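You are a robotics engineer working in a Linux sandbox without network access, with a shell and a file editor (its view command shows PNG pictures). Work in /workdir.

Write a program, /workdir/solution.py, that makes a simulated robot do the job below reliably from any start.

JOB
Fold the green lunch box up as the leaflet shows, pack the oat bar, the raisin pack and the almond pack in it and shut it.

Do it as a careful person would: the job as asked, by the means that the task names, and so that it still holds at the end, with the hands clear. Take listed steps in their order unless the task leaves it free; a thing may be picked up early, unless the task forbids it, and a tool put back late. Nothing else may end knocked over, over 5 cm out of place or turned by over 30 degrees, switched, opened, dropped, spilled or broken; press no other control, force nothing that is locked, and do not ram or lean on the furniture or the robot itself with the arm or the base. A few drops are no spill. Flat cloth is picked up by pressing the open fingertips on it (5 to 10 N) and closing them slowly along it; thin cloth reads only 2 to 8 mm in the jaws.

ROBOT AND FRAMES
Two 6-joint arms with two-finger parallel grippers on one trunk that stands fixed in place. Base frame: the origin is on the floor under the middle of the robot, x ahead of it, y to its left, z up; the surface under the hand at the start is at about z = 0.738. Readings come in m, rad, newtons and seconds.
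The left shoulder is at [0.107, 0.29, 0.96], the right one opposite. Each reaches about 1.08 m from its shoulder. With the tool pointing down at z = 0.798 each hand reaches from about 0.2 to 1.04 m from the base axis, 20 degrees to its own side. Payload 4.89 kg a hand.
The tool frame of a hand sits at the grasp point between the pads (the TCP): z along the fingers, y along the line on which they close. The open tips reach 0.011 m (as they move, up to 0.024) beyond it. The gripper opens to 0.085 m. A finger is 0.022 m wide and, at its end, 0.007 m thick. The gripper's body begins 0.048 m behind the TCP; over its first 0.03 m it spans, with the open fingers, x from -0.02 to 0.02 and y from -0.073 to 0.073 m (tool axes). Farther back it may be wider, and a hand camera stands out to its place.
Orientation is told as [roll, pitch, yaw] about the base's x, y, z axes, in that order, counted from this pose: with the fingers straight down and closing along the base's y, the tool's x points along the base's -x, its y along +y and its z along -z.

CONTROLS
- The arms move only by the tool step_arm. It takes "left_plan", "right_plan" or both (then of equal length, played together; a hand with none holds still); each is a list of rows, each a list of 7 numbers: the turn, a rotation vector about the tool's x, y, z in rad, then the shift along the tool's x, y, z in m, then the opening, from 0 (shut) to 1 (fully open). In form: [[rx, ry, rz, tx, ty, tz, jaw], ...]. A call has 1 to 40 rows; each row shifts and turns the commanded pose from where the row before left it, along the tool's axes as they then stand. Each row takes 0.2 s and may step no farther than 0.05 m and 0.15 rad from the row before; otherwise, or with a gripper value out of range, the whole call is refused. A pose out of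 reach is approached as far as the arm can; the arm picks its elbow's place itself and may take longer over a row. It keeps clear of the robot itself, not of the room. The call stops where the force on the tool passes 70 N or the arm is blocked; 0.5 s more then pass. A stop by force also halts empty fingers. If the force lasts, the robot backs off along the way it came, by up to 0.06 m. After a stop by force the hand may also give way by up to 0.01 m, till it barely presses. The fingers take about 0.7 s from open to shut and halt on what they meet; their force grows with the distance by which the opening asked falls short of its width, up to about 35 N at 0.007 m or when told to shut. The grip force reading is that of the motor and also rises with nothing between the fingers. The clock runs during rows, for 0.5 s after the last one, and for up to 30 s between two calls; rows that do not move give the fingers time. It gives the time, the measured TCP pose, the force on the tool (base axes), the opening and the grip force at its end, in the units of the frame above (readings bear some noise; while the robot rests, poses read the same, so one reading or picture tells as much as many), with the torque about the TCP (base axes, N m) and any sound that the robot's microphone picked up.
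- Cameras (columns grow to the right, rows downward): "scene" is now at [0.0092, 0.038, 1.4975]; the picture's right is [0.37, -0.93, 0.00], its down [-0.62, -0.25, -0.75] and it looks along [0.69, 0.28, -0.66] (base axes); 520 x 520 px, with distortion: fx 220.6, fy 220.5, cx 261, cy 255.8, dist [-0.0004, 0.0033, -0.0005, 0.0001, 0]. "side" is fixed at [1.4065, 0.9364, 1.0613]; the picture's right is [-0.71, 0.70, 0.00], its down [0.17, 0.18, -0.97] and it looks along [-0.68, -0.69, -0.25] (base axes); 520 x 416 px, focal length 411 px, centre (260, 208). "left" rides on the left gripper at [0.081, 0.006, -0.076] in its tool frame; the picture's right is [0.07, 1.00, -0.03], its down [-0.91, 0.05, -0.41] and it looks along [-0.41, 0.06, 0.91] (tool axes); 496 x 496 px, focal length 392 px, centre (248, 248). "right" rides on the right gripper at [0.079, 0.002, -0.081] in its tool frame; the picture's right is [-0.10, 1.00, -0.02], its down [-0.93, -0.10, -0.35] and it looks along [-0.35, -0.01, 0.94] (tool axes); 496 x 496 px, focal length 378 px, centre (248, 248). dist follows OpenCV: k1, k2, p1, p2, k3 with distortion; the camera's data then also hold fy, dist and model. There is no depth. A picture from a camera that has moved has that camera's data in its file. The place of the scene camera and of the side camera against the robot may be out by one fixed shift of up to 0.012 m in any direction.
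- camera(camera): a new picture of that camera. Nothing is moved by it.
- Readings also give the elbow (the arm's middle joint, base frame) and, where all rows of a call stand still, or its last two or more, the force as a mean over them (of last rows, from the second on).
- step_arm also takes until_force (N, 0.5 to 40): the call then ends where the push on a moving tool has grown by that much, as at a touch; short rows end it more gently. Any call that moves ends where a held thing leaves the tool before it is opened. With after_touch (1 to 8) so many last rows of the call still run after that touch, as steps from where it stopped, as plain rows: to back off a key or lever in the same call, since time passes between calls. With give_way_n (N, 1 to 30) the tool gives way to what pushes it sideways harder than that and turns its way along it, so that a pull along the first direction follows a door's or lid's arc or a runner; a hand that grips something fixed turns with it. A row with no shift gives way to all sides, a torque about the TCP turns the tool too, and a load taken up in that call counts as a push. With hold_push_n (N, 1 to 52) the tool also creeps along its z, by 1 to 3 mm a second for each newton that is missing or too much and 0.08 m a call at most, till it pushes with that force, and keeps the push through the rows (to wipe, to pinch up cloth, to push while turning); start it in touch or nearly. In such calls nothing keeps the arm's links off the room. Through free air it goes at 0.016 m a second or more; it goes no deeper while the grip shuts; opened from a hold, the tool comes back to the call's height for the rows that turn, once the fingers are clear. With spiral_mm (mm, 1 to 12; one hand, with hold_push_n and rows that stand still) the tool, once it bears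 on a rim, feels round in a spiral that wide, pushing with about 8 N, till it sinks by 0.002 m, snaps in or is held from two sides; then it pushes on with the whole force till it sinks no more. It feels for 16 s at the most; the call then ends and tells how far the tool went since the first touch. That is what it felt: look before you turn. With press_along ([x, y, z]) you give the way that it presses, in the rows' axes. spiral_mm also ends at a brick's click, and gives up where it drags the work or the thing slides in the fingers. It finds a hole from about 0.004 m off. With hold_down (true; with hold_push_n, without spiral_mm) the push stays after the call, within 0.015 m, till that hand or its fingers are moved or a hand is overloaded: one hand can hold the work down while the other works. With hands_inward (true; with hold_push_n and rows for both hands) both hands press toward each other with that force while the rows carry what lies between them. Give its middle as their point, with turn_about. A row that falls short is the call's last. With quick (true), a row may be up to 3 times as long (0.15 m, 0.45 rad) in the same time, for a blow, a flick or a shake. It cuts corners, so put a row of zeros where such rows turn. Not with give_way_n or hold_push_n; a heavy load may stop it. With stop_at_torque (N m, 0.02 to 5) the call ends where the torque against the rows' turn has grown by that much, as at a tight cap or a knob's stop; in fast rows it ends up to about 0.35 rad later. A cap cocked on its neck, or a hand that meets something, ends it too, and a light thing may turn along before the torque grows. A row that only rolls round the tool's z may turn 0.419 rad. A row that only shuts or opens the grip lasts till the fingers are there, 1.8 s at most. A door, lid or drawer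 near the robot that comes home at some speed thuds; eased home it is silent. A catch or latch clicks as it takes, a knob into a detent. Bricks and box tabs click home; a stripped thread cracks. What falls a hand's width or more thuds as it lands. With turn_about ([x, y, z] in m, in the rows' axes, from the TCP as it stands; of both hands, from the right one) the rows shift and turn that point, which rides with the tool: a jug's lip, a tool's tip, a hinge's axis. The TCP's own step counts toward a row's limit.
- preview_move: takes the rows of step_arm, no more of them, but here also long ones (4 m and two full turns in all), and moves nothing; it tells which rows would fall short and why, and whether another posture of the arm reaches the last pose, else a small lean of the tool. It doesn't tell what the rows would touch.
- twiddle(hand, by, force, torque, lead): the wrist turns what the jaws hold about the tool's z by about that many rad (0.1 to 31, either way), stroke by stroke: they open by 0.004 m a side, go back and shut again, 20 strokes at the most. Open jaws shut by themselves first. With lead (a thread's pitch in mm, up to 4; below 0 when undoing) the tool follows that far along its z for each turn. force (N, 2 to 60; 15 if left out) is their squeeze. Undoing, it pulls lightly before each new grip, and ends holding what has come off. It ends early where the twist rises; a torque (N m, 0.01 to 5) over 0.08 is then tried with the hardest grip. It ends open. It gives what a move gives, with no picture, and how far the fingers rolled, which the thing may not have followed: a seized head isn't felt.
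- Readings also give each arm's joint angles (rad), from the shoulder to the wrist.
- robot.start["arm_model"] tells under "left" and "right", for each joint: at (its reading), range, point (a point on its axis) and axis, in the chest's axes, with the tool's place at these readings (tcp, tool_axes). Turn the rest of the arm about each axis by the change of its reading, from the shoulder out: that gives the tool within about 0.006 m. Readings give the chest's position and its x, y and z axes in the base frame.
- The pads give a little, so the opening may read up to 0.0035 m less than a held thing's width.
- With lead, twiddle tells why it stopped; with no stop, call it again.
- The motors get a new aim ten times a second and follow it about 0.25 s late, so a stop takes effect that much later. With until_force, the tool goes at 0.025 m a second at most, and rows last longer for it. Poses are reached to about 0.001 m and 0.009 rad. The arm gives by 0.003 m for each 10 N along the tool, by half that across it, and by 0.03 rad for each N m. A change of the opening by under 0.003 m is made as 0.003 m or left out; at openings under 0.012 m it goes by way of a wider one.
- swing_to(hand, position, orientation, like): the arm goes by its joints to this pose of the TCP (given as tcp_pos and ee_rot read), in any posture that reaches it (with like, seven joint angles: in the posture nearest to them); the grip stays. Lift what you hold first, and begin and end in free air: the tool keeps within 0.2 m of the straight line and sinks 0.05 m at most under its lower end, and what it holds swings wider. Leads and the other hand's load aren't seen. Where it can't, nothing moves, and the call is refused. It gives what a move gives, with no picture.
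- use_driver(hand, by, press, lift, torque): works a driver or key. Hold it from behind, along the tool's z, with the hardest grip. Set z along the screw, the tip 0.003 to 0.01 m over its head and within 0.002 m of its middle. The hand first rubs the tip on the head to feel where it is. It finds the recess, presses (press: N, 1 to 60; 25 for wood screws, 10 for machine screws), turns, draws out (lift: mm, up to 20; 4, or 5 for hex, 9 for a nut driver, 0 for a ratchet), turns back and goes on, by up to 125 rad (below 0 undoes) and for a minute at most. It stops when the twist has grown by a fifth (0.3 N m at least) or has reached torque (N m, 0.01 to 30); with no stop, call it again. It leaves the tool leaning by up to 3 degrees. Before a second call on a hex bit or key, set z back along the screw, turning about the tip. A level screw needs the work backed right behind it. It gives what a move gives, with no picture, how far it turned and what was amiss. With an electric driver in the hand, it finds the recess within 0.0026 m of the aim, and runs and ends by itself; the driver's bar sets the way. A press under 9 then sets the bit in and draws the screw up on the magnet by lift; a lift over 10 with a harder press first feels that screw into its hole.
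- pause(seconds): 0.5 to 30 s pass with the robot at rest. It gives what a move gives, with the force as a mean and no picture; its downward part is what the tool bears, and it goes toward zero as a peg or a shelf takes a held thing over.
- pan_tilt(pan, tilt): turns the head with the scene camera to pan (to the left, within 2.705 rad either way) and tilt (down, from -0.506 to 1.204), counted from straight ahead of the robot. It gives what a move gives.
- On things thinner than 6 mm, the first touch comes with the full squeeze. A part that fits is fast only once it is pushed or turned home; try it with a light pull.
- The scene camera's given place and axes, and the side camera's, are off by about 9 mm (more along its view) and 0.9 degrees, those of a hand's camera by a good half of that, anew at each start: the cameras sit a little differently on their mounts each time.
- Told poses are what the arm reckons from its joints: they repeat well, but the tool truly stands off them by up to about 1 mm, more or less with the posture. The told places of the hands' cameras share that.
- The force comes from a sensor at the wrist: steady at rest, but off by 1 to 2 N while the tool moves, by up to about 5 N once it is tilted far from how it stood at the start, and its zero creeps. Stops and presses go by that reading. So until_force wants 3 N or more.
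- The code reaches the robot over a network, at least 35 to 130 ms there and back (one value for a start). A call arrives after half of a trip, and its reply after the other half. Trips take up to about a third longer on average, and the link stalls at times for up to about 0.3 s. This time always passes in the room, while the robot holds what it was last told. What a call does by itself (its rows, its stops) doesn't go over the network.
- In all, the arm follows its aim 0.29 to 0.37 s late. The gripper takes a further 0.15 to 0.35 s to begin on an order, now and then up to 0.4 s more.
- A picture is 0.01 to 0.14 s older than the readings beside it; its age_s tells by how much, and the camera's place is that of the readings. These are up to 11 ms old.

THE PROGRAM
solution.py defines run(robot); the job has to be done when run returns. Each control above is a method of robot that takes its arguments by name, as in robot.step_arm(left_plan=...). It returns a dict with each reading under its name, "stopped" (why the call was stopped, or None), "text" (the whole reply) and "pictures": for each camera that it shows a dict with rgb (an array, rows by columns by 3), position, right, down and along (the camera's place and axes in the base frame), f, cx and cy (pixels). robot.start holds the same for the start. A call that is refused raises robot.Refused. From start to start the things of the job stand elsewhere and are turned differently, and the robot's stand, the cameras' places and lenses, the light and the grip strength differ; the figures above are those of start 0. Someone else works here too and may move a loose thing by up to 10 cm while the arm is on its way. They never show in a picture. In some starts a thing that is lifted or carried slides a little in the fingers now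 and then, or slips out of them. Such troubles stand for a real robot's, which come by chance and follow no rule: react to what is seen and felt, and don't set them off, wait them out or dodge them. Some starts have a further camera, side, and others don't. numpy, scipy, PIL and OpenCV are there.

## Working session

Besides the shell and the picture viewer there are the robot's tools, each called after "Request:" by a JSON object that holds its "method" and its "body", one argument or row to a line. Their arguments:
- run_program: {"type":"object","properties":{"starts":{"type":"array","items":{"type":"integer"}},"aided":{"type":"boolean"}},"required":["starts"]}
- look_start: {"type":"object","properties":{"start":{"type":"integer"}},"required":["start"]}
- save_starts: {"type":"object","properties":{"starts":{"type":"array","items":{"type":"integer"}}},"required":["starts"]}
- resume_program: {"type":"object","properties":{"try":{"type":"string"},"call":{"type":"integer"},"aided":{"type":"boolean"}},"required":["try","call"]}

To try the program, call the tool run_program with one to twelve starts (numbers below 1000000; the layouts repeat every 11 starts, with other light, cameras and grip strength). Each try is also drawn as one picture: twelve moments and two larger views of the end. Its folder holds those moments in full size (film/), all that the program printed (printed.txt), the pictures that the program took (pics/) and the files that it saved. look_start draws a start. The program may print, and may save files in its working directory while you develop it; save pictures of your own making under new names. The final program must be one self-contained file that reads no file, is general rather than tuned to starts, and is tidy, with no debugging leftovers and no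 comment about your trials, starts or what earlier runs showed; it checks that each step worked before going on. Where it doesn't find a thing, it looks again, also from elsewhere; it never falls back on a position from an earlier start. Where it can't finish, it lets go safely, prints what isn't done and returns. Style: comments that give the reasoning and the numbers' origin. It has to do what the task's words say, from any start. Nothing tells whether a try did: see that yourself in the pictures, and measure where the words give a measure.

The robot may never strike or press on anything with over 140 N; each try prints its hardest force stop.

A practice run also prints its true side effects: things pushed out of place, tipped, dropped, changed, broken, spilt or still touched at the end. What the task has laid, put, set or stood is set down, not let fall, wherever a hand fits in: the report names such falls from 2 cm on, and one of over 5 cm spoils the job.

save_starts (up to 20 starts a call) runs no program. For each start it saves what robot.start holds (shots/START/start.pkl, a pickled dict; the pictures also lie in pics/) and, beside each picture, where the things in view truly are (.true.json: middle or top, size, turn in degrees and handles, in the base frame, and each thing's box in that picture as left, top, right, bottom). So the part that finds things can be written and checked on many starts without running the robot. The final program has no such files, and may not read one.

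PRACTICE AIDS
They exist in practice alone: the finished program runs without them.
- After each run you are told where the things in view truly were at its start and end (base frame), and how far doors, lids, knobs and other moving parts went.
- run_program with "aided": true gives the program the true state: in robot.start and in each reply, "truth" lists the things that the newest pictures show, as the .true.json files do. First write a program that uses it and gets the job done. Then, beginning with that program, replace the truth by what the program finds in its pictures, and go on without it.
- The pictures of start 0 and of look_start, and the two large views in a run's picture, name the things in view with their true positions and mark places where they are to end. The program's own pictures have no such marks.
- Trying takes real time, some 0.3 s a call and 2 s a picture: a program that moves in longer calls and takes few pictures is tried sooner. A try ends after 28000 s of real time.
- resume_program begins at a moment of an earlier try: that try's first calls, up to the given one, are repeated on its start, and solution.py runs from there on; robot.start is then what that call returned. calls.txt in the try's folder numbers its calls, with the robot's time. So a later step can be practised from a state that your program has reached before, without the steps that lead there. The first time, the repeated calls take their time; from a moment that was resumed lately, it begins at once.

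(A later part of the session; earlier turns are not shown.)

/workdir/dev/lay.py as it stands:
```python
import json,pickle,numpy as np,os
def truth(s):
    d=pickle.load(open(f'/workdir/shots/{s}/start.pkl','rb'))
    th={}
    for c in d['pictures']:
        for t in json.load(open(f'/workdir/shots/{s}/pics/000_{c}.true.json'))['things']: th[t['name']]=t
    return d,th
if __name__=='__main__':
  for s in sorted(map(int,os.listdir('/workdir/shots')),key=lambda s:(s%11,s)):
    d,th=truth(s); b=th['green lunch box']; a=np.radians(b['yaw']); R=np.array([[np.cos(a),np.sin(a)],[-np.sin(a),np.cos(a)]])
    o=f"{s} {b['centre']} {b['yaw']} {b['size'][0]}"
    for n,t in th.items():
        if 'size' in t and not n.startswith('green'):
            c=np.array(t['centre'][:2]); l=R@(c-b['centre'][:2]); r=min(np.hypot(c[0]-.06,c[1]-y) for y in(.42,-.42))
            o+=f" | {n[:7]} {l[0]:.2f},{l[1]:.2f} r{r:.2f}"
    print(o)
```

```bash
cd /workdir && cat src/30_eyes.py src/40_box.py
```

```text
# ---------------------------------------------------------------- the cameras

def blur(image, sigma):
    return cv2.GaussianBlur(image, (0, 0), sigma)


def paint(image, outline, value=1):
    """Fill a polygon whose corners are given to a fraction of a pixel."""
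    return cv2.fillPoly(image, [np.round(np.clip(outline, -9999, 9999) * 16).astype(np.int32)], value, shift=4)


class View:
    """A hand camera's picture, with the means to compare it with things in the base frame."""

    def __init__(self, picture, hand, tool, errors):
        self.hand, self.errors = hand, errors
        R = np.column_stack([picture["right"], picture["down"], picture["along"]])
        self.told = Frame(1000 * np.array(picture["position"]), Rotation.from_matrix(R).as_matrix())
        self.K = np.array([[picture["f"], 0, picture["cx"] - 0.5],
                           [0, picture.get("fy", picture["f"]), picture["cy"] - 0.5], [0, 0, 1]])
        rgb = cv2.undistort(np.array(picture["rgb"]), self.K, np.array(picture.get("dist", np.zeros(5)), float))
        # In logarithms, light and shade add the same to all channels; the 12 keeps dark pixels' grain down.
        self.log = np.log(rgb.astype(np.float32) + 12)
        self.green = self.log[..., 1] - self.log[..., 0]
        self.free = np.ones(rgb.shape[:2], np.float32)          # 0 where the hand's own open fingers are
        finger = np.array([(x, y, z) for x in (-14, 14) for y, z in ((37, 15), (56, 15), (76, -42), (37, -42))])
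        palm = [(x, y, -45) for x in (-20, 38) for y in (-45, 45)]
        for part in (finger, finger * [1, -1, 1], palm):
            paint(self.free, cv2.convexHull(self.pixels(tool(part)).astype(np.float32))[:, 0], 0)

    @property
    def camera(self):
        return self.told @ self.errors[self.hand]

    def pixels(self, points):
        rays = self.camera.inverse()(points) @ self.K.T
        return rays[..., :2] / np.maximum(rays[..., 2:], 1)

    def from_above(self, image, plane, size, cell):
        """The image as it lies on a frame's xy plane; columns run along x and rows along y from its origin."""
        plane = self.camera.inverse() @ plane
        H = self.K @ np.column_stack([cell * plane.R[:, 0], cell * plane.R[:, 1], plane.p])
        return cv2.warpPerspective(image, H, size, flags=cv2.INTER_LINEAR | cv2.WARP_INVERSE_MAP)


class Eyes:
    """The two hand cameras. `errors` is how each truly sits against its told place, once that is measured."""

    def __init__(self, robot, arms):
        self.robot, self.arms, self.errors = robot, arms, {hand: Frame() for hand in HANDS}
        self.mounts = {hand: arms.pose(hand).inverse() @ self.view(hand).told for hand in HANDS}

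    def view(self, hand):
        picture = self.robot.camera(camera=HANDS[hand])["pictures"][HANDS[hand]]
        return View(picture, hand, self.arms.pose(hand), self.errors)

    def pose(self, hand, eye, target, camera):
        """The hand's pose from which its camera, on the side `camera` of the hand, looks from eye at target."""
        along = np.subtract(target, eye)
        return (Frame(eye, axes(along, np.cross(along, camera))) @ self.mounts[hand].inverse()).opened(OPEN)


# ---------------------------------------------------------------- finding the snacks

# Mean sizes (they vary by 8 %), the letters' share of the width, and the wrapper's colour against its white print.
Snack = namedtuple("Snack", "length width letters colour")
SNACKS = {"almond pack": Snack(70, 42, 0.21, (0.25, 0.55, 0.58)),
          "raisin pack": Snack(58, 40, 0.24, (0.48, 0.30, 0.62)),
          "oat bar": Snack(90, 34, 0.34, (0.95, 0.56, 0.26))}
SNACK_HEIGHT = 16
Sighting = namedtuple("Sighting", "place scale score")          # place: the top's middle, x along the length


def smear(image):
    """Blur a label along its length till its letters run into one band."""
    return cv2.GaussianBlur(image, (0, 0), sigmaX=2, sigmaY=0.8)


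def label(snack):
    """Masks, 2 mm a pixel, of the wrapper, the white print (the name over a stripe), a 4 mm margin of
    surroundings, and a sheen that grows along the wrapper."""
    u, v = np.meshgrid((np.arange(-16, 4 * snack.length + 16) + 0.5) / (4 * snack.length) - 0.5,
                       (np.arange(-16, 4 * snack.width + 16) + 0.5) / (4 * snack.width) - 0.5)
    top = (abs(u) < 0.5) & (abs(v) < 0.5)
    white = top * (abs(v + 0.28) < 0.07) + 0.45 * (abs(u) < 0.41) * (abs(v - 0.12) < snack.letters / 2)
    masks = blur(np.dstack([top - white, white, ~top, top * u]).astype(np.float32), 3)
    return smear(cv2.resize(masks, None, fx=1 / 8, fy=1 / 8, interpolation=cv2.INTER_AREA))


def find_snack(view, name, near, radius):
    """The best sighting of a snack whose top is level with `near` and within the radius of it, or None.
    Colour alone won't do, as the oat bar can have the wood's: the print's pattern is searched for at all turns,
    and the wrapper's hue is then judged against the print, which takes the camera's colour cast out."""
    snack = SNACKS[name]
    masks = label(snack)
    shape = masks.shape[1::-1]
    middle = np.array([shape[0] - 1, shape[1] - 1, 0.0])
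    hue = unit(np.log(snack.colour) - np.log(snack.colour).mean())
    # The print is both lighter and paler than the wrapper, which sets it off from shadows and gaps in the wood.
    cues = np.dstack([view.log[..., np.argmin(snack.colour)], view.log @ -hue, view.free]).astype(np.float32)
    pattern = masks[3:-3, 4:-4, 1]
    cells, peaks = int(radius + snack.length / 2), []

    def window(image):
        mean = cv2.blur(image, pattern.shape[::-1], anchor=(0, 0))
        return mean[:1 - pattern.shape[0], :1 - pattern.shape[1]]

    for yaw in range(0, 360, 6):
        plane = Frame(near, turn(Z, yaw)) @ Frame([-cells, -cells, 0])
        *flats, free = cv2.split(smear(view.from_above(cues, plane, (cells, cells), 2)))
        match = sum(cv2.matchTemplate(flat, pattern, cv2.TM_CCOEFF)
                    / np.sqrt(window(flat * flat) - window(flat) ** 2 + grain ** 2)
                    for flat, grain in zip(flats, (0.08, 0.03))) / (2 * pattern.size * pattern.std())
        _, peak, _, corner = cv2.minMaxLoc(match * (window(free) > 0.9))
        peaks.append((peak, plane @ Frame(2 * np.array([*corner, 0]) + middle - [8, 6, 0])))

    def compare(place, scale):
        patch = view.from_above(view.log, place @ Frame(-scale * middle), shape, 2 * scale)
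        patch = smear(np.exp(patch)).reshape(-1, 3)
        colours = np.linalg.lstsq(masks.reshape(-1, 4), patch, rcond=None)[0]
        weight = 1 - 0.7 * masks[..., 2].reshape(-1, 1)          # the surroundings need not be of one colour
        rest = weight * (patch - masks.reshape(-1, 4) @ colours)
        return rest.ravel() / (np.linalg.norm(weight * (patch - patch.mean(0))) + 1), np.log(colours.clip(5))

    sightings = []
    for peak, guess in sorted(peaks, key=lambda entry: -entry[0])[:8]:
        def adjusted(v):
            return guess @ Frame([v[0] - 100, v[1] - 100, 0], turn(Z, v[2] - 100)), v[3] / 100

        if peak > 0.4:
            # Shift, turn and per cent of size are all counted from 100, which makes the solver probe by 0.5.
            best = least_squares(lambda v: compare(*adjusted(v))[0], [100.0] * 4, bounds=(85, 115),
                                 diff_step=0.005, max_nfev=15).x
            rest, colours = compare(*adjusted(best))
            tint = colours[0] - colours[1]
            if rest @ rest < 0.25 and tint.mean() < -0.2 and tint @ hue > max(0.12, 0.8 * np.sqrt(3) * tint.std()):
                sightings.append(Sighting(*adjusted(best), 1 - rest @ rest))
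    return max(sightings, key=lambda sighting: sighting.score, default=None)


# ---------------------------------------------------------------- finding the box

class Box:
    """Where the box stands and how far each panel is folded."""

    def __init__(self, place, angles=None):
        self.place, self.angles = place, dict(angles or dict.fromkeys(PANELS, 0.0))

    def faces(self):
        """Each panel's inner and outer face, and the way that the inner one looks, in the base frame."""
        frames = {name: self.place @ frame for name, frame in folded(self.angles).items()}
        return [(frame(corners(name)), frame(corners(name, 0)), frame.R[:, 2]) for name, frame in frames.items()]


def shrink(image, level):
    return blur(cv2.resize(image, None, fx=1 / level, fy=1 / level, interpolation=cv2.INTER_AREA), 1)


def silhouette(view, faces, level):
    """The green that a view should show, `level` times smaller than its picture. Only the face toward the camera
    counts, as cut edges are brown."""
    eye = view.camera.p
    canvas = np.zeros([4 * round(size / level) for size in view.green.shape], np.uint8)
    for inner, outer, normal in faces:
        paint(canvas, (view.pixels(inner if (eye - inner[0]) @ normal > 0 else outer) + 0.5) * 4 / level - 0.5, 255)
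    return blur(cv2.resize(canvas, None, fx=0.25, fy=0.25, interpolation=cv2.INTER_AREA) / np.float32(255), 1)


def greenness(view, faces):
    """1 on the card and 0 on the table, by the colours that these two have in this very picture."""
    expected = cv2.resize(silhouette(view, faces, 4), view.green.shape[::-1])
    on_card = (expected > 0.9) & (view.free > 0)
    around = (expected < 0.1) & (blur(expected, 20) > 0.03) & (view.free > 0)
    if on_card.sum() < 500:
        raise Setback("the box is out of view")
    card, table = np.percentile(view.green[on_card], 60), np.percentile(view.green[around], 40)
    return np.clip((view.green - (card + table) / 2) * 2 / max(card - table, 0.1) + 0.5, 0, 1).astype(np.float32)


def fit_box(views, box, loose=(), doubtful=(), calibrate=False):
    """Move and fold the model till its outline matches the views. `loose` panels may have moved a little, and
    `doubtful` ones may stand at any angle. With `calibrate`, the cameras' seats on the hands are fitted too.
    Gives the box and how well it matches (1 at best)."""
    loose, errors = list(loose), views[0].errors
    start = np.r_[box.place.p[:2], box.place.yaw, [box.angles[name] for name in loose], [0] * 12 * calibrate]
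    spread = np.r_[30, 30, 10, [12] * len(loose), ([5] * 3 + [0.5] * 3) * 2 * calibrate]      # how far each may be off
    probe = np.r_[1, 1, 0.3, [0.7] * len(loose), ([1] * 3 + [0.15] * 3) * 2 * calibrate]      # about a pixel's worth
    green = [greenness(view, box.faces()) for view in views]
    seen = {level: np.concatenate([shrink(image, level).ravel() for image in green]) for level in (8, 4, 2)}
    free = {level: np.concatenate([shrink(view.free, level).ravel() > 0.9 for view in views]) for level in seen}

    def model(v):
        for hand, error in zip(HANDS, v[3 + len(loose):].reshape(-1, 6)):
            errors[hand] = Frame(error[:3], turn(error[3:], 1))
        return Box(Frame([*v[:2], box.place.p[2]], turn(Z, v[2])), {**box.angles, **dict(zip(loose, v[3:]))})

    def drawn(v, level):
        faces = model(v).faces()
        return np.concatenate([silhouette(view, faces, level).ravel() for view in views])

    def misfit(v, level):
        rest = (drawn(v, level) - seen[level])[free[level]]
        return level * rest @ rest + np.sum(((v - start) / spread) ** 2)

    # First try each number alone over its whole range: the box may have been moved, or a fold may have failed.
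    v = start.copy()
    ranges = [(3 + loose.index(name), np.arange(0, 121, 8)) for name in doubtful]
    ranges += [(i, start[i] + spread[i] * np.arange(-4, 4.1, 0.4)) for i in range(3)]
    for i, values in ranges * 2:
        v = min([v] + [np.r_[v[:i], value, v[i + 1:]] for value in values], key=lambda trial: misfit(trial, 8))
    # Then Gauss-Newton steps from coarse to fine, which heed large misfits (other green things) less.
    for level in (8, 8, 8, 4, 4, 4, 2, 2, 2, 2):
        image = drawn(v, level)
        rim = free[level] & (image > 0.005) & (image < 0.995)
        rest = (seen[level] - image)[rim]
        slopes = np.array([(drawn(v + step, level) - drawn(v - step, level))[rim] / (2 * step.sum())
                           for step in np.diag(probe * level / 3)])
        weighted = slopes * level / (1 + (rest / 0.3) ** 2)
        v += np.linalg.solve(weighted @ slopes.T + np.diag(spread ** -2.0), weighted @ rest - (v - start) / spread ** 2)
    image = drawn(v, 8)
    near = free[8] & (image > 0.005)
    return model(v), 1 - np.abs(image - seen[8])[near].sum() / image[near].sum()


# ---------------------------------------------------------------- the table

class Table:
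    """A map of the table top as the survey's views show it, in 2 mm cells that cover all the arms can reach."""
    CELL, CORNER, SIZE = 2, (150, -860), (560, 860)

    def __init__(self, views, height):
        self.views, self.plane = views, Frame([*self.CORNER, height])
        self.seen = [self.flat(view, view.free) > 0.99 for view in views]
        self.to_edge = self.to_obstacle = None

    def flat(self, view, image):
        return view.from_above(image, self.plane, self.SIZE, self.CELL)

    def cells(self, points):
        return (np.asarray(points)[..., :2] - self.CORNER) / self.CELL

    def at(self, layer, points):
        column, row = np.moveaxis(np.clip(self.cells(points), 0, np.subtract(self.SIZE, 1)).astype(int), -1, 0)
        return layer[row, column]

    def distances(self, outlines):
        """For each cell, how far it is from the nearest of these polygons."""
        mask = np.ones(self.SIZE[::-1], np.uint8)
        for outline in outlines:
            paint(mask, self.cells(outline), 0)
        return self.depth(mask)

    def depth(self, mask):
        return self.CELL * cv2.distanceTransform(mask.astype(np.uint8), cv2.DIST_L2, 5).clip(0, 999)

    def find_blank(self):
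        """The place and turn at which the blank's shape is greenest against a 25 mm border round it."""
        green = sum(self.flat(view, view.green) * seen for view, seen in zip(self.views, self.seen))
        green = shrink((green / np.maximum(sum(self.seen), 1)).clip(-0.2, 0.5).astype(np.float32), 4)
        cell, best = 4 * self.CELL, (0.2, None)          # card and wood differ by 0.35 or more in any light
        for yaw in range(0, 360, 4):
            shape = np.zeros((81, 81), np.float32)
            for name in PANELS:
                paint(shape, Frame(R=turn(Z, yaw))(corners(name))[:, :2] / cell + 40)
            border = cv2.dilate(shape, np.ones((7, 7))) - shape
            _, peak, _, spot = cv2.minMaxLoc(cv2.filter2D(green, -1, shape / shape.sum() - border / border.sum()))
            if peak > best[0]:
                best = peak, Box(self.plane @ Frame([*(cell * np.add(spot, 0.4)), 0], turn(Z, yaw)))
        return best[1]

    def find_top(self, known):
        """Find the top's edges and what stands on it, apart from the `known` outlines. The ground may have the
        wood's colour, but only the top's grain lies alike in two views that are both laid onto the top's plane."""
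        grains = []
        for view, seen in zip(self.views, self.seen):
            grey = self.flat(view, view.log.mean(2))
            grain = blur(grey, 0.8) - blur(grey, 3)
            grains.append(seen * grain / np.sqrt(blur(grain * grain, 3) + 1e-5))
        power = [blur(grain * grain, 7) for grain in grains]
        top, judged = self.distances(known) < 20, np.zeros(self.SIZE[::-1], bool)
        for i, view in enumerate(self.views):
            for j in range(max(0, i - 2), i):
                if self.views[j].hand == view.hand:          # one camera's errors are the same in both views
                    both = self.seen[i] & self.seen[j]
                    top |= both & (blur(grains[i] * grains[j], 7) > 0.55 * np.sqrt(power[i] * power[j] + 0.01))
                    judged |= both
        disc = cv2.getStructuringElement(cv2.MORPH_ELLIPSE, (17, 17))
        _, parts, sizes, _ = cv2.connectedComponentsWithStats(cv2.morphologyEx(np.uint8(top), cv2.MORPH_OPEN, disc))
        top = parts == 1 + np.argmax(sizes[1:, cv2.CC_STAT_AREA])

        # The top is a rectangle, so what breaks into the snuggest rectangle round it is something standing on it.
        rows, columns = np.indices(top.shape, np.float32)
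        edge = top & (self.depth(top) < 4)

        def rectangle(angle):
            inside = judged | top
            for a in np.radians([angle, angle + 90]):
                along = columns * np.float32(np.cos(a)) + rows * np.float32(np.sin(a))
                inside &= (along >= along[edge].min()) & (along <= along[edge].max())
            return inside

        inside = min(map(rectangle, range(90)), key=np.count_nonzero)
        self.to_edge = self.depth(inside)
        self.to_obstacle = self.depth(1 - cv2.morphologyEx(np.uint8(~top & (self.to_edge > 16)), cv2.MORPH_OPEN, disc))
```

```bash
cd /workdir && cat src/50_strokes.py src/60_room.py
```

```text
# ---------------------------------------------------------------- the folding strokes, in the box frame
#
# A crease keeps about half of the angle that it is bent to, and up to 60 % if it is held there for half a minute.
# So a panel that is to stand at 90 degrees is bent to 155 degrees or more. A stroke is a list of poses, in which
# a number stands for so many seconds of holding still.

Edge = namedtuple("Edge", "crease out camera length lean")          # lean: of the hand, as it lets the edge go
Hold = namedtuple("Hold", "pose force preload")


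def flap_edge(hand):
    return Edge((20 * hand, 213.6), Y, hand * X, 49.4, 10)          # leaning farther would cost reach


def front_edge(hand):
    return Edge((24 * hand, -54), -Y, hand * X, 54.4, 20)          # just beside the thumb notch


def side_edge(hand):
    return Edge((149.3 * hand, 0), hand * X, -Y, 57.2, 20)          # the rim's two creases bend as one


def pad(edge, radius, angle, lean, jaw=60):
    """The end of the outer finger's pad under a panel that stands at this angle, so far from its crease."""
    point = np.r_[edge.crease, CARD / 2] + radius * tilt(edge.out, 90 - angle) + CARD / 2 * tilt(edge.out, 180 - angle)
    return tip(point, tilt(edge.out, lean), edge.camera, jaw, finger=edge.out)


def lift_stroke(edge):
    """No finger gets under flat card. So the pad presses on the cut edge (5 mm of the arm's give are about 10 N),
    takes it up by friction as far as that grips, and lets it down gently, since a snap would undo the crease."""
    up = span((0, 5, 5), (30, 4.4, 15), (62, 4.4, 20), by=4)
    down = span((55, 3, 20), (27, 3, edge.lean), by=7) + [(27, -6, edge.lean)]
    return [pad(edge, edge.length - bite, angle, lean) for angle, bite, lean in up + down]


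def sweep(edge, jaw, *keys, by=5):
    """Carry a panel round on the pad, overlapping it by 12 mm. Keys: angle, radius of its edge, lean of the hand."""
    return [pad(edge, radius, angle, lean, jaw).back(-12) if angle < 90 - lean
            else pad(edge, radius - 12, angle, lean, jaw) for angle, radius, lean in span(*keys, by=by)]


def poke(panel, point, angles, up, camera=-Y):
    """The shut fingertips laid against a point of a panel's outer face."""
    frame = folded(angles)[panel]
    outward = -frame.R[:, 2]
    ends = np.array([(x, side * y, z) for x in (-11, 11) for side in (-1, 1) for y, z in ((7, 0), (13, -5))])
    stand_off = np.max(-ends @ axes(-np.array(up), camera).T @ outward)
    return tip(frame([*point, 0]) + stand_off * outward, up, camera)


def back_stroke(hand):
    """Flap, lid and back wall go over together, as only the flap has a free edge. The back wall's crease has the
    longest lever, so it takes nearly all of the bend."""
    edge = Edge((20 * hand, 54), Y, hand * X, None, None)
    over = sweep(edge, 68, (5, 213, 10), (5.5, 203, 10), (20, 196, 10), (25, 194, 12), (45, 194, 20), (60, 194, 20),
                 (120, 194, 0), (152, 194, 0), by=3)
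    return over + [10] + sweep(edge, 68, (152, 194, 0), (120, 194, 0), (60, 194, 20), by=4)


def push_stroke(hand, start, end, seconds):
    """Push on the back wall itself, coming in from the side under the lid, which leans over it."""
    def at(angle):
        up = (0.4 * hand, np.interp(angle, [55, 90, 150], [1.2, 0.75, 0]), 1)
        return poke(("wall", BACK), (35 * hand, 94), {("wall", BACK): angle}, up, (hand, 0.6, 0))

    way = [tip([210 * hand, 40, 136], Z, hand * X), at(start).moved([140 * hand, 15, 15]), at(start).moved(15 * Y)]
    push = [at(angle) for angle in span(start, end, by=5)]
    return way + push + [seconds] + (way + push)[::-1]


def front_stroke(hand, start):
    edge = Edge((35 * hand, -54), -Y, hand * X, None, None)
    over = sweep(edge, 42, (start, 61, 20), (start, 53, 20), (60, 53, 20), (156, 53, 30))
    return over + [30] + sweep(edge, 42, (156, 53, 30), (60, 53, 20))


def ear_stroke(hand, end):
    """Fold an ear flat onto its wall and let it spring back at once, which leaves it square. At the back the hand
    leans far out to pass under the lid's wing."""
    leans = np.array({BACK: [(-25, 1.15, 0.45), (0, 1.15, 0.4), (45, 1.1, -0.1), (90, 0.7, -0.4), (130, 0.4, -0.5),
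                             (180, 0.3, -0.5)],
                      FRONT: [(0, 0.3, -0.6), (45, 0.45, -0.45), (90, 0.5, -0.2), (180, 0.35, 0)]}[end]).T

    def at(angle):
        up = (hand * np.interp(angle, leans[0], leans[1]), np.interp(angle, leans[0], leans[2]), 1)
        return poke(("ear", hand, end), (124.6 * hand, 69 * end), {("wall", end): 80, ("ear", hand, end): angle}, up)

    push = [at(angle) for angle in span(-22, 185, 75, by=7)]
    return [push[0].back(50).moved(30 * Z), push[0].back(30)] + push + [push[-1].back(80)]


def side_stroke(hand):
    """Stand a side up against the ears; it sinks back to about 40 degrees."""
    edge = Edge((90.7 * hand, 0), hand * X, -Y, None, None)
    return (sweep(edge, 51, (9, 122, 20), (10, 112, 20), (40, 105, 20), (50, 105, 20))
            + sweep(edge, 21, (50, 105, 20), (60, 105, 20), (104, 105, 26), (50, 105, 20), (50, 120, 20)))


def roll_stroke(hand):
    """The outer finger brings the side upright and bends the inner wall over the ears, the inner finger draws that
    down inside the box, and the two then squeeze the walls together. Keys: x of the two pads, and their height."""
    def at(inner, outer, height):
        return tip([hand * (inner + outer) / 2, 0, height], tilt(-Y, 15), jaw=outer - inner)

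    keys = span((185, 233, 125), (185, 233, 75), (150, 198, 82), (110, 158, 90), (66, 114, 86), by=8)
    keys += span((66, 114, 86), (52, 100, 72), (48, 96, 58), (46, 94, 48), (48, 93, 38), (56, 92.5, 28),
                 (64, 92.2, 22), (74, 92.2, 18), (80, 92.2, 18), (85, 90, 18), by=3)
    return [at(*key) for key in keys] + [0.5] + [at(72, 102, 18)] * 4 + [at(72, 102, 90)]


def on_rim(hand, y, height):
    return tip([86 * hand, y, height], tilt(-Y, 12), edge=11)


def wing_stroke(hand, seconds):
    """Fold a wing flat onto the lid, which gives a little. It has to stay at 87 degrees or more, or it would land
    on the side wall's rim when the lid shuts."""
    def at(angle):
        up = (hand * np.interp(angle, [45, 150], [1, 0.55]), np.interp(angle, [0, 60, 150], [0.5, -0.2, -0.6]), 1)
        lid = np.interp(angle, [0, 60, 150, 175], [7, 12, -2, -10])
        return poke(("wing", hand), (115.8 * hand, 164), {("wall", BACK): 90, "lid": lid, ("wing", hand): angle}, up)

    out, home = ([at(angle) for angle in span(*ends, by=7)] for ends in ((-35, 175), (175, 55)))
    return [out[0].back(40)] + out + [seconds] + home + [home[-1].back(70)]


def on_lid(lid, distance):
    """A point on the middle line of the lid's outside, so far from the flap's crease."""
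    return folded({("wall", BACK): 90, "lid": lid})["lid"]([0, 213.6 - distance, 0])


def on_flap(lid, flap, distance):
    return folded({("wall", BACK): 90, "lid": lid, "flap": flap})["flap"]([0, 213.6 + distance, 0])


def flap_stroke(hand, lid, flap):
    """A push on the upright flap's face would only bend the lid. So the fingertip drags the flap forward till its
    edge slides under the tip, and presses that edge down in line with the lid's crease; then it goes on with the
    face, as far as the wings let it (117 degrees)."""
    def at(point, lean=0, edge=0):
        return tip(point + 25 * hand * X, tilt(-Y, lean), edge=edge)

    if flap < 40:
        behind = on_lid(lid, 0)[1] + 22
        stroke = [at(point) for point in span((0, behind, 240), (0, behind, 185), (0, -25, 185), by=15)]
        stroke += [at(on_flap(*key[:2], 49.4) - CARD / 2 * Z, key[2])
                   for key in span((24, 24, 0), (19, 36, 12), (12, 52, 18), (4, 75, 18), (0, 100, 18), by=5)]
    else:
        stroke = [at(on_flap(*key, 38), 18, -11) for key in span((lid, 20), (0, 100), by=5)]
    return (stroke + [at(on_flap(0, angle, 38), 18, -11) for angle in (108, 113, 118)] + [3]
            + [at(on_flap(0, angle, 38), lean, -11) for angle, lean in span((118, 18), (45, 0), by=8)])


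def open_stroke(edge, angle):
    """Push the flap's edge back till the lid leans by the angle, to make room for a hand over the box."""
    far = on_flap(angle, 55, 49.4)[1] - 11
    return [tip([0, y, edge[2] - 22], tilt(-Y, 10)) for y in span(edge[1] - 30, far, edge[1] - 10, by=8)]


def tuck_stroke(hand, lid):
    """The rear finger brings the lid half way down. The front finger then bends the flap in to 112 degrees, since
    it clears the front wall only from 103 on, and both carry on till it is inside. The rear finger ends the job."""
    def rear(point, lean, jaw=50):
        return tip(point, tilt(-Y, lean), hand * X, jaw, finger=Y)

    def both(angle, flap, distance):
        front = on_flap(angle, flap, distance)
        line = np.linspace(on_lid(angle, 5), on_lid(angle, 90), 400)
        point = line[np.argmin(abs(np.linalg.norm(line - front, axis=1) - 50))]
        return rear(point, np.degrees(np.arctan2(point[2] - front[2], point[1] - front[1])))

    first = min(lid - 13, 15)
    push = [rear(on_lid(angle, distance), lean, OPEN)
            for angle, distance, lean in span((first, 12, 0), (15, 25, 0), (45, 25, -22), by=4)]
    return (push + [rear(on_lid(45, 25), -22, jaw) for jaw in (78, 71, 64, 57, 50, 50, 50)] + [0.5]
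            + [both(*key) for key in span((45, 45, 28), (52, 112, 36), by=7)]
            + [both(*key) for key in span((52, 112, 36), (64, 112, 32), (74, 106, 22), by=1.5)]
            + [rear([0, y, z], lean) for y, z, lean in span((0, 72, 10), (-25, 72, 8), (-28, 58, 5), by=4)])


def bear(point, toward, lean, force, preload=(0, 0, 0)):
    """Shut fingertips bearing on flat card. The preload (N) works against the push that the other hand will give."""
    pose = tip([*point, CARD], tilt([*toward, 0], lean))
    return Hold(pose.moved(Z * (np.abs(pose.R[2, :2]) @ [11, 6] + 1)), force, np.array(preload))


def lid_hold(hand):
    return bear((25 * hand, 140), (hand, -0.27), 25, 35, 6 * Y)


def side_hold(hand):
    return bear((112 * hand, -22), (hand, -0.18), 50, 25)          # leaning well out of the lid's way


def floor_hold(hand):
    return bear((25 * hand, 10), (hand, -0.36), 28, 35, -6 * Y)


def middle_hold(hand):
    return bear((20 * hand, 5), (hand, -1.4), 16, 30, -3 * hand * X)          # steep, to fit between the ears


def rim_hold(hand):
    """Open fingers on the outer edge of a side wall: the one place that the closing lid leaves free."""
    return Hold(tip([92.1 * hand, 0, 58.8], tilt(hand * X, 25), hand * X, 68, edge=-4), 22, np.zeros(3))


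def front_pinch(hand):
    """Take the front wall between the fingers, wherever it leans, and set it upright."""
    keys = [(-66, 70, 42), (-66, 28, 42), (-60, 28, 25), (-54, 28, 13)] + [(-54, 28, 0)] * 3
    return [tip([52 * hand, y, z], tilt(hand * X, 7), hand * X, jaw) for y, z, jaw in keys]


def side_pinch(hand):
    grip = [tip([87.5 * hand, -26, 40], tilt(-Y, 30), jaw=jaw) for jaw in (30, 4, 4, 4, 4)]
    return [grip[0].back(80)] + grip


# ---------------------------------------------------------------- reach and room

class Room:
    """Tells by how many mm a pose is within an arm's reach, and clear of the robot and of what stands around."""
    # From arm_model: TCP to wrist, wrist link, the wrist's offset from the arm's plane, upper arm plus forearm.
    HAND, LINK, OFFSET, ARM = 242, 100, 134, 817

    def __init__(self, start):
        self.shoulders = {hand: 1000 * np.add(start["chest position"], start["arm_model"][name]["point"][0])
                          for hand, name in HANDS.items()}
        self.table = None

    def joints(self, hand, p, R):
        """The wrist's two joints and the forearm's end, and how far out the wrist is; for arrays of poses too."""
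        wrist = p - self.HAND * R[..., 2]
        x, y, _ = np.moveaxis(wrist - self.shoulders[hand], -1, 0)
        out = np.sqrt(np.maximum(x * x + y * y - self.OFFSET ** 2, 1))
        pan = np.arctan2(y, x) - hand * np.arctan2(self.OFFSET, out)
        across = np.stack([-np.sin(pan), np.cos(pan), 0 * pan], -1)
        link = np.cross(R[..., 2], across)
        second = wrist - self.LINK * link / np.linalg.norm(link, axis=-1, keepdims=True)
        return wrist, second, second - hand * self.OFFSET * across, out

    def reach(self, hand, p, R):
        """The last 10 mm are left unused, as a straight arm follows badly."""
        return self.ARM - 10 - np.linalg.norm(self.joints(hand, p, R)[2] - self.shoulders[hand], axis=-1)

    def spare(self, hand, p, R):
        *joints, out = self.joints(hand, p, R)
        spare = np.minimum(self.reach(hand, p, R), out - 200)          # nearer in, the hand would meet its own arm
        # Balls round the fingertips, knuckles, camera, flange and wrist. A thing on the table counts as 350 high.
        balls = [(p + R @ centre, radius) for centre, radius in
                 (([0, 0, 10], 25), ([0, 0, -45], 60), ([80, 0, -80], 35), ([0, 0, -150], 45))]
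        for centre, radius in balls + [(joint, 55) for joint in joints]:
            beside = self.table.at(self.table.to_obstacle, centre)
            above = np.maximum(centre[..., 2] - self.table.plane.p[2] - 350, 0)
            spare = np.minimum(spare, np.hypot(beside, above) - radius)
        return spare

    def spare_at(self, places, work):
        """The least spare room of some work (box frame poses for each hand), for each of these places of the box."""
        turns, spots = np.array([place.R for place in places]), np.array([place.p for place in places])
        spares = []
        for hand, stroke in work.items():
            # Poses within some 25 mm and 10 degrees of each other need only one check.
            poses = {(*np.round(pose.p / 25), *np.round(6 * pose.R[:, 2])): pose
                     for pose in stroke if isinstance(pose, Frame)}
            spares += [self.spare(hand, spots + turns @ pose.p, turns @ pose.R) for pose in poses.values()]
        return np.min(spares, 0)


def back_work(hand):
    return {hand: lift_stroke(flap_edge(hand)) + back_stroke(hand), -hand: [lid_hold(-hand).pose, side_hold(-hand).pose]}


def push_work(hand):
    return {hand: push_stroke(hand, 60, 156, 0), -hand: [side_hold(-hand).pose]}


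def front_work(hand):
    return {hand: lift_stroke(front_edge(hand)) + front_stroke(hand, 20), -hand: [floor_hold(-hand).pose]}


def lid_work(hand):
    return {hand: flap_stroke(hand, 0, 25) + tuck_stroke(hand, -20), -hand: [rim_hold(-hand).pose]}


def side_work(hand):
    return {hand: ear_stroke(hand, BACK) + ear_stroke(hand, FRONT) + lift_stroke(side_edge(hand))
            + roll_stroke(hand) + wing_stroke(hand, 0) + side_pinch(hand)}


def between(start, goal, part):
    """A place on the blank's way: it slides straight and turns evenly."""
    return Frame(start.p + part * (goal.p - start.p), turn(Z, part * (start.inverse() @ goal).yaw) @ start.R)


def footprint(place):
    return [place(corners(name)) for name in PANELS]


def choose_place(room, start):
    """Where to fold. Both arms must get at their side of the box, so it is to lie about squarely before the robot
    with the lid away, and to give way from there only as far as the table's edge or an obstacle asks."""
    table, outline = room.table, np.vstack(footprint(Frame()))
    pressed = [(x, y, 0) for x in (-190, 190) for y in (-30, 30)] + [(x, y, 0) for x in (-40, 40) for y in (-110, 265)]
    places, spares = [], []
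    leeway = min(table.at(table.to_obstacle, start(outline)).min() - 5, 25)
    for x in range(410, 720, 15):
        for y in range(-360, 361, 15):
            for yaw in range(-140, -39, 10):
                place = Frame([x, y, start.p[2]], turn(Z, yaw))
                spare = min(table.at(table.to_edge, place(pressed)).min(),
                            table.at(table.to_obstacle, place(outline)).min()) - 20
                if spare > 0:
                    places.append(place)
                    spares.append(spare)
    if not places:
        raise Setback("the table has no room for the blank")
    spares = [spares] + [room.spare_at(places, side_work(hand)) for hand in HANDS]
    spares += [np.maximum(*(room.spare_at(places, work(hand)) for hand in HANDS))          # either hand may do these
               for work in (back_work, push_work, front_work, lid_work)]
    cost = [0.04 * np.hypot(place.p[0] - 545, place.p[1]) + 0.3 * abs(place.yaw + 90) for place in places]
    for i in np.argsort(cost - np.min(spares, 0).clip(None, 35)):
        way = [between(start, places[i], part)(outline) for part in np.linspace(0, 1, 20)]
        if table.at(table.to_obstacle, way).min() >= leeway:
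            return places[i]
    raise Setback("the blank can't be slid to a free place")
```

```bash
cd /workdir; cat dev/mk.sh dev/lg.sh dev/test_plan.py
```

```text
#!/bin/bash
# solution = src/*.py + given dev files
cat /workdir/src/*.py "$@" > /workdir/solution.py
#!/bin/bash
R=$(ls -d /workdir/runs/* | sort -V | tail -1); echo $R; tail -1 $R/calls.txt; cat $(find $R -name log.txt) | grep -v -E "still|press|table dz|deep" | sed -E 's/ cmd \[[^]]*\]//; s/ +/ /g'
import sys,glob,time,pickle; sys.path.insert(0,'/workdir/dev')
from lay import *
for f in sorted(glob.glob('/workdir/src/*.py')): exec(open(f).read())
np.set_printoptions(precision=1,suppress=True); T=[]
for f in sys.argv[1:]:
    s=int(f.split('start')[1].split('/')[0]); d,th=truth(s); D=pickle.load(open(f,'rb')); er={h:Frame() for h in HANDS}; b=th['green lunch box']
    mt={h:Frame(1000*np.array(d[c+'_tcp_pos']),np.diag([-1.,1,-1])).inverse()@View(d['pictures'][c],h,Frame(),er).told for h,c in HANDS.items()}
    V=[View(p,h,View(p,h,Frame(),er).told@mt[h].inverse(),er) for h,p,_ in D][:14]; t=time.time()
    box=Table(V,738).find_blank(); print(s,box.place.p,box.place.yaw,b['centre'],b['yaw'],round(time.time()-t,1))
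    z=b['foot_top_z'][0]*1000; tb=Table(V,z); box.place.p[2]=z
    kn=[Frame(1000*np.array(th[n]['centre']),turn(Z,th[n]['yaw']))([(a*500*th[n]['size'][0],c*500*th[n]['size'][1],0) for a,c in((1,1),(1,-1),(-1,-1),(-1,1))]) for n in SNACKS]
    tb.find_top(footprint(box.place)+kn); room=Room(d); room.table=tb; t1=time.time(); g=choose_place(room,box.place)
    print('   ',g.p,round(g.yaw),round(t1-t,1),round(time.time()-t1,1),{w.__name__[:-5]:[int(room.spare_at([g],w(h))[0]) for h in HANDS] for w in(side_work,back_work,push_work,front_work,lid_work)})
    col=(sum(tb.flat(v,np.exp(v.log))*m[...,None] for v,m in zip(V,tb.seen))/np.maximum(sum(tb.seen),1)[...,None]).clip(0,255).astype('uint8')[...,::-1].copy()
    for m,c in((tb.to_edge>0,(255,255,0)),(tb.to_obstacle==0,(0,0,255)),(tb.distances(footprint(g))==0,(0,255,255))): cv2.drawContours(col,cv2.findContours(np.uint8(m),1,1)[0],-1,c,2)
    T.append(cv2.resize(col.transpose(1,0,2)[::-1,::-1],None,fx=.55,fy=.55,interpolation=cv2.INTER_AREA))
while len(T)%3:T.append(T[0]*0)
cv2.imwrite('/tmp/o.png',np.vstack([np.hstack(T[i:i+3]) for i in range(0,len(T),3)]))
```

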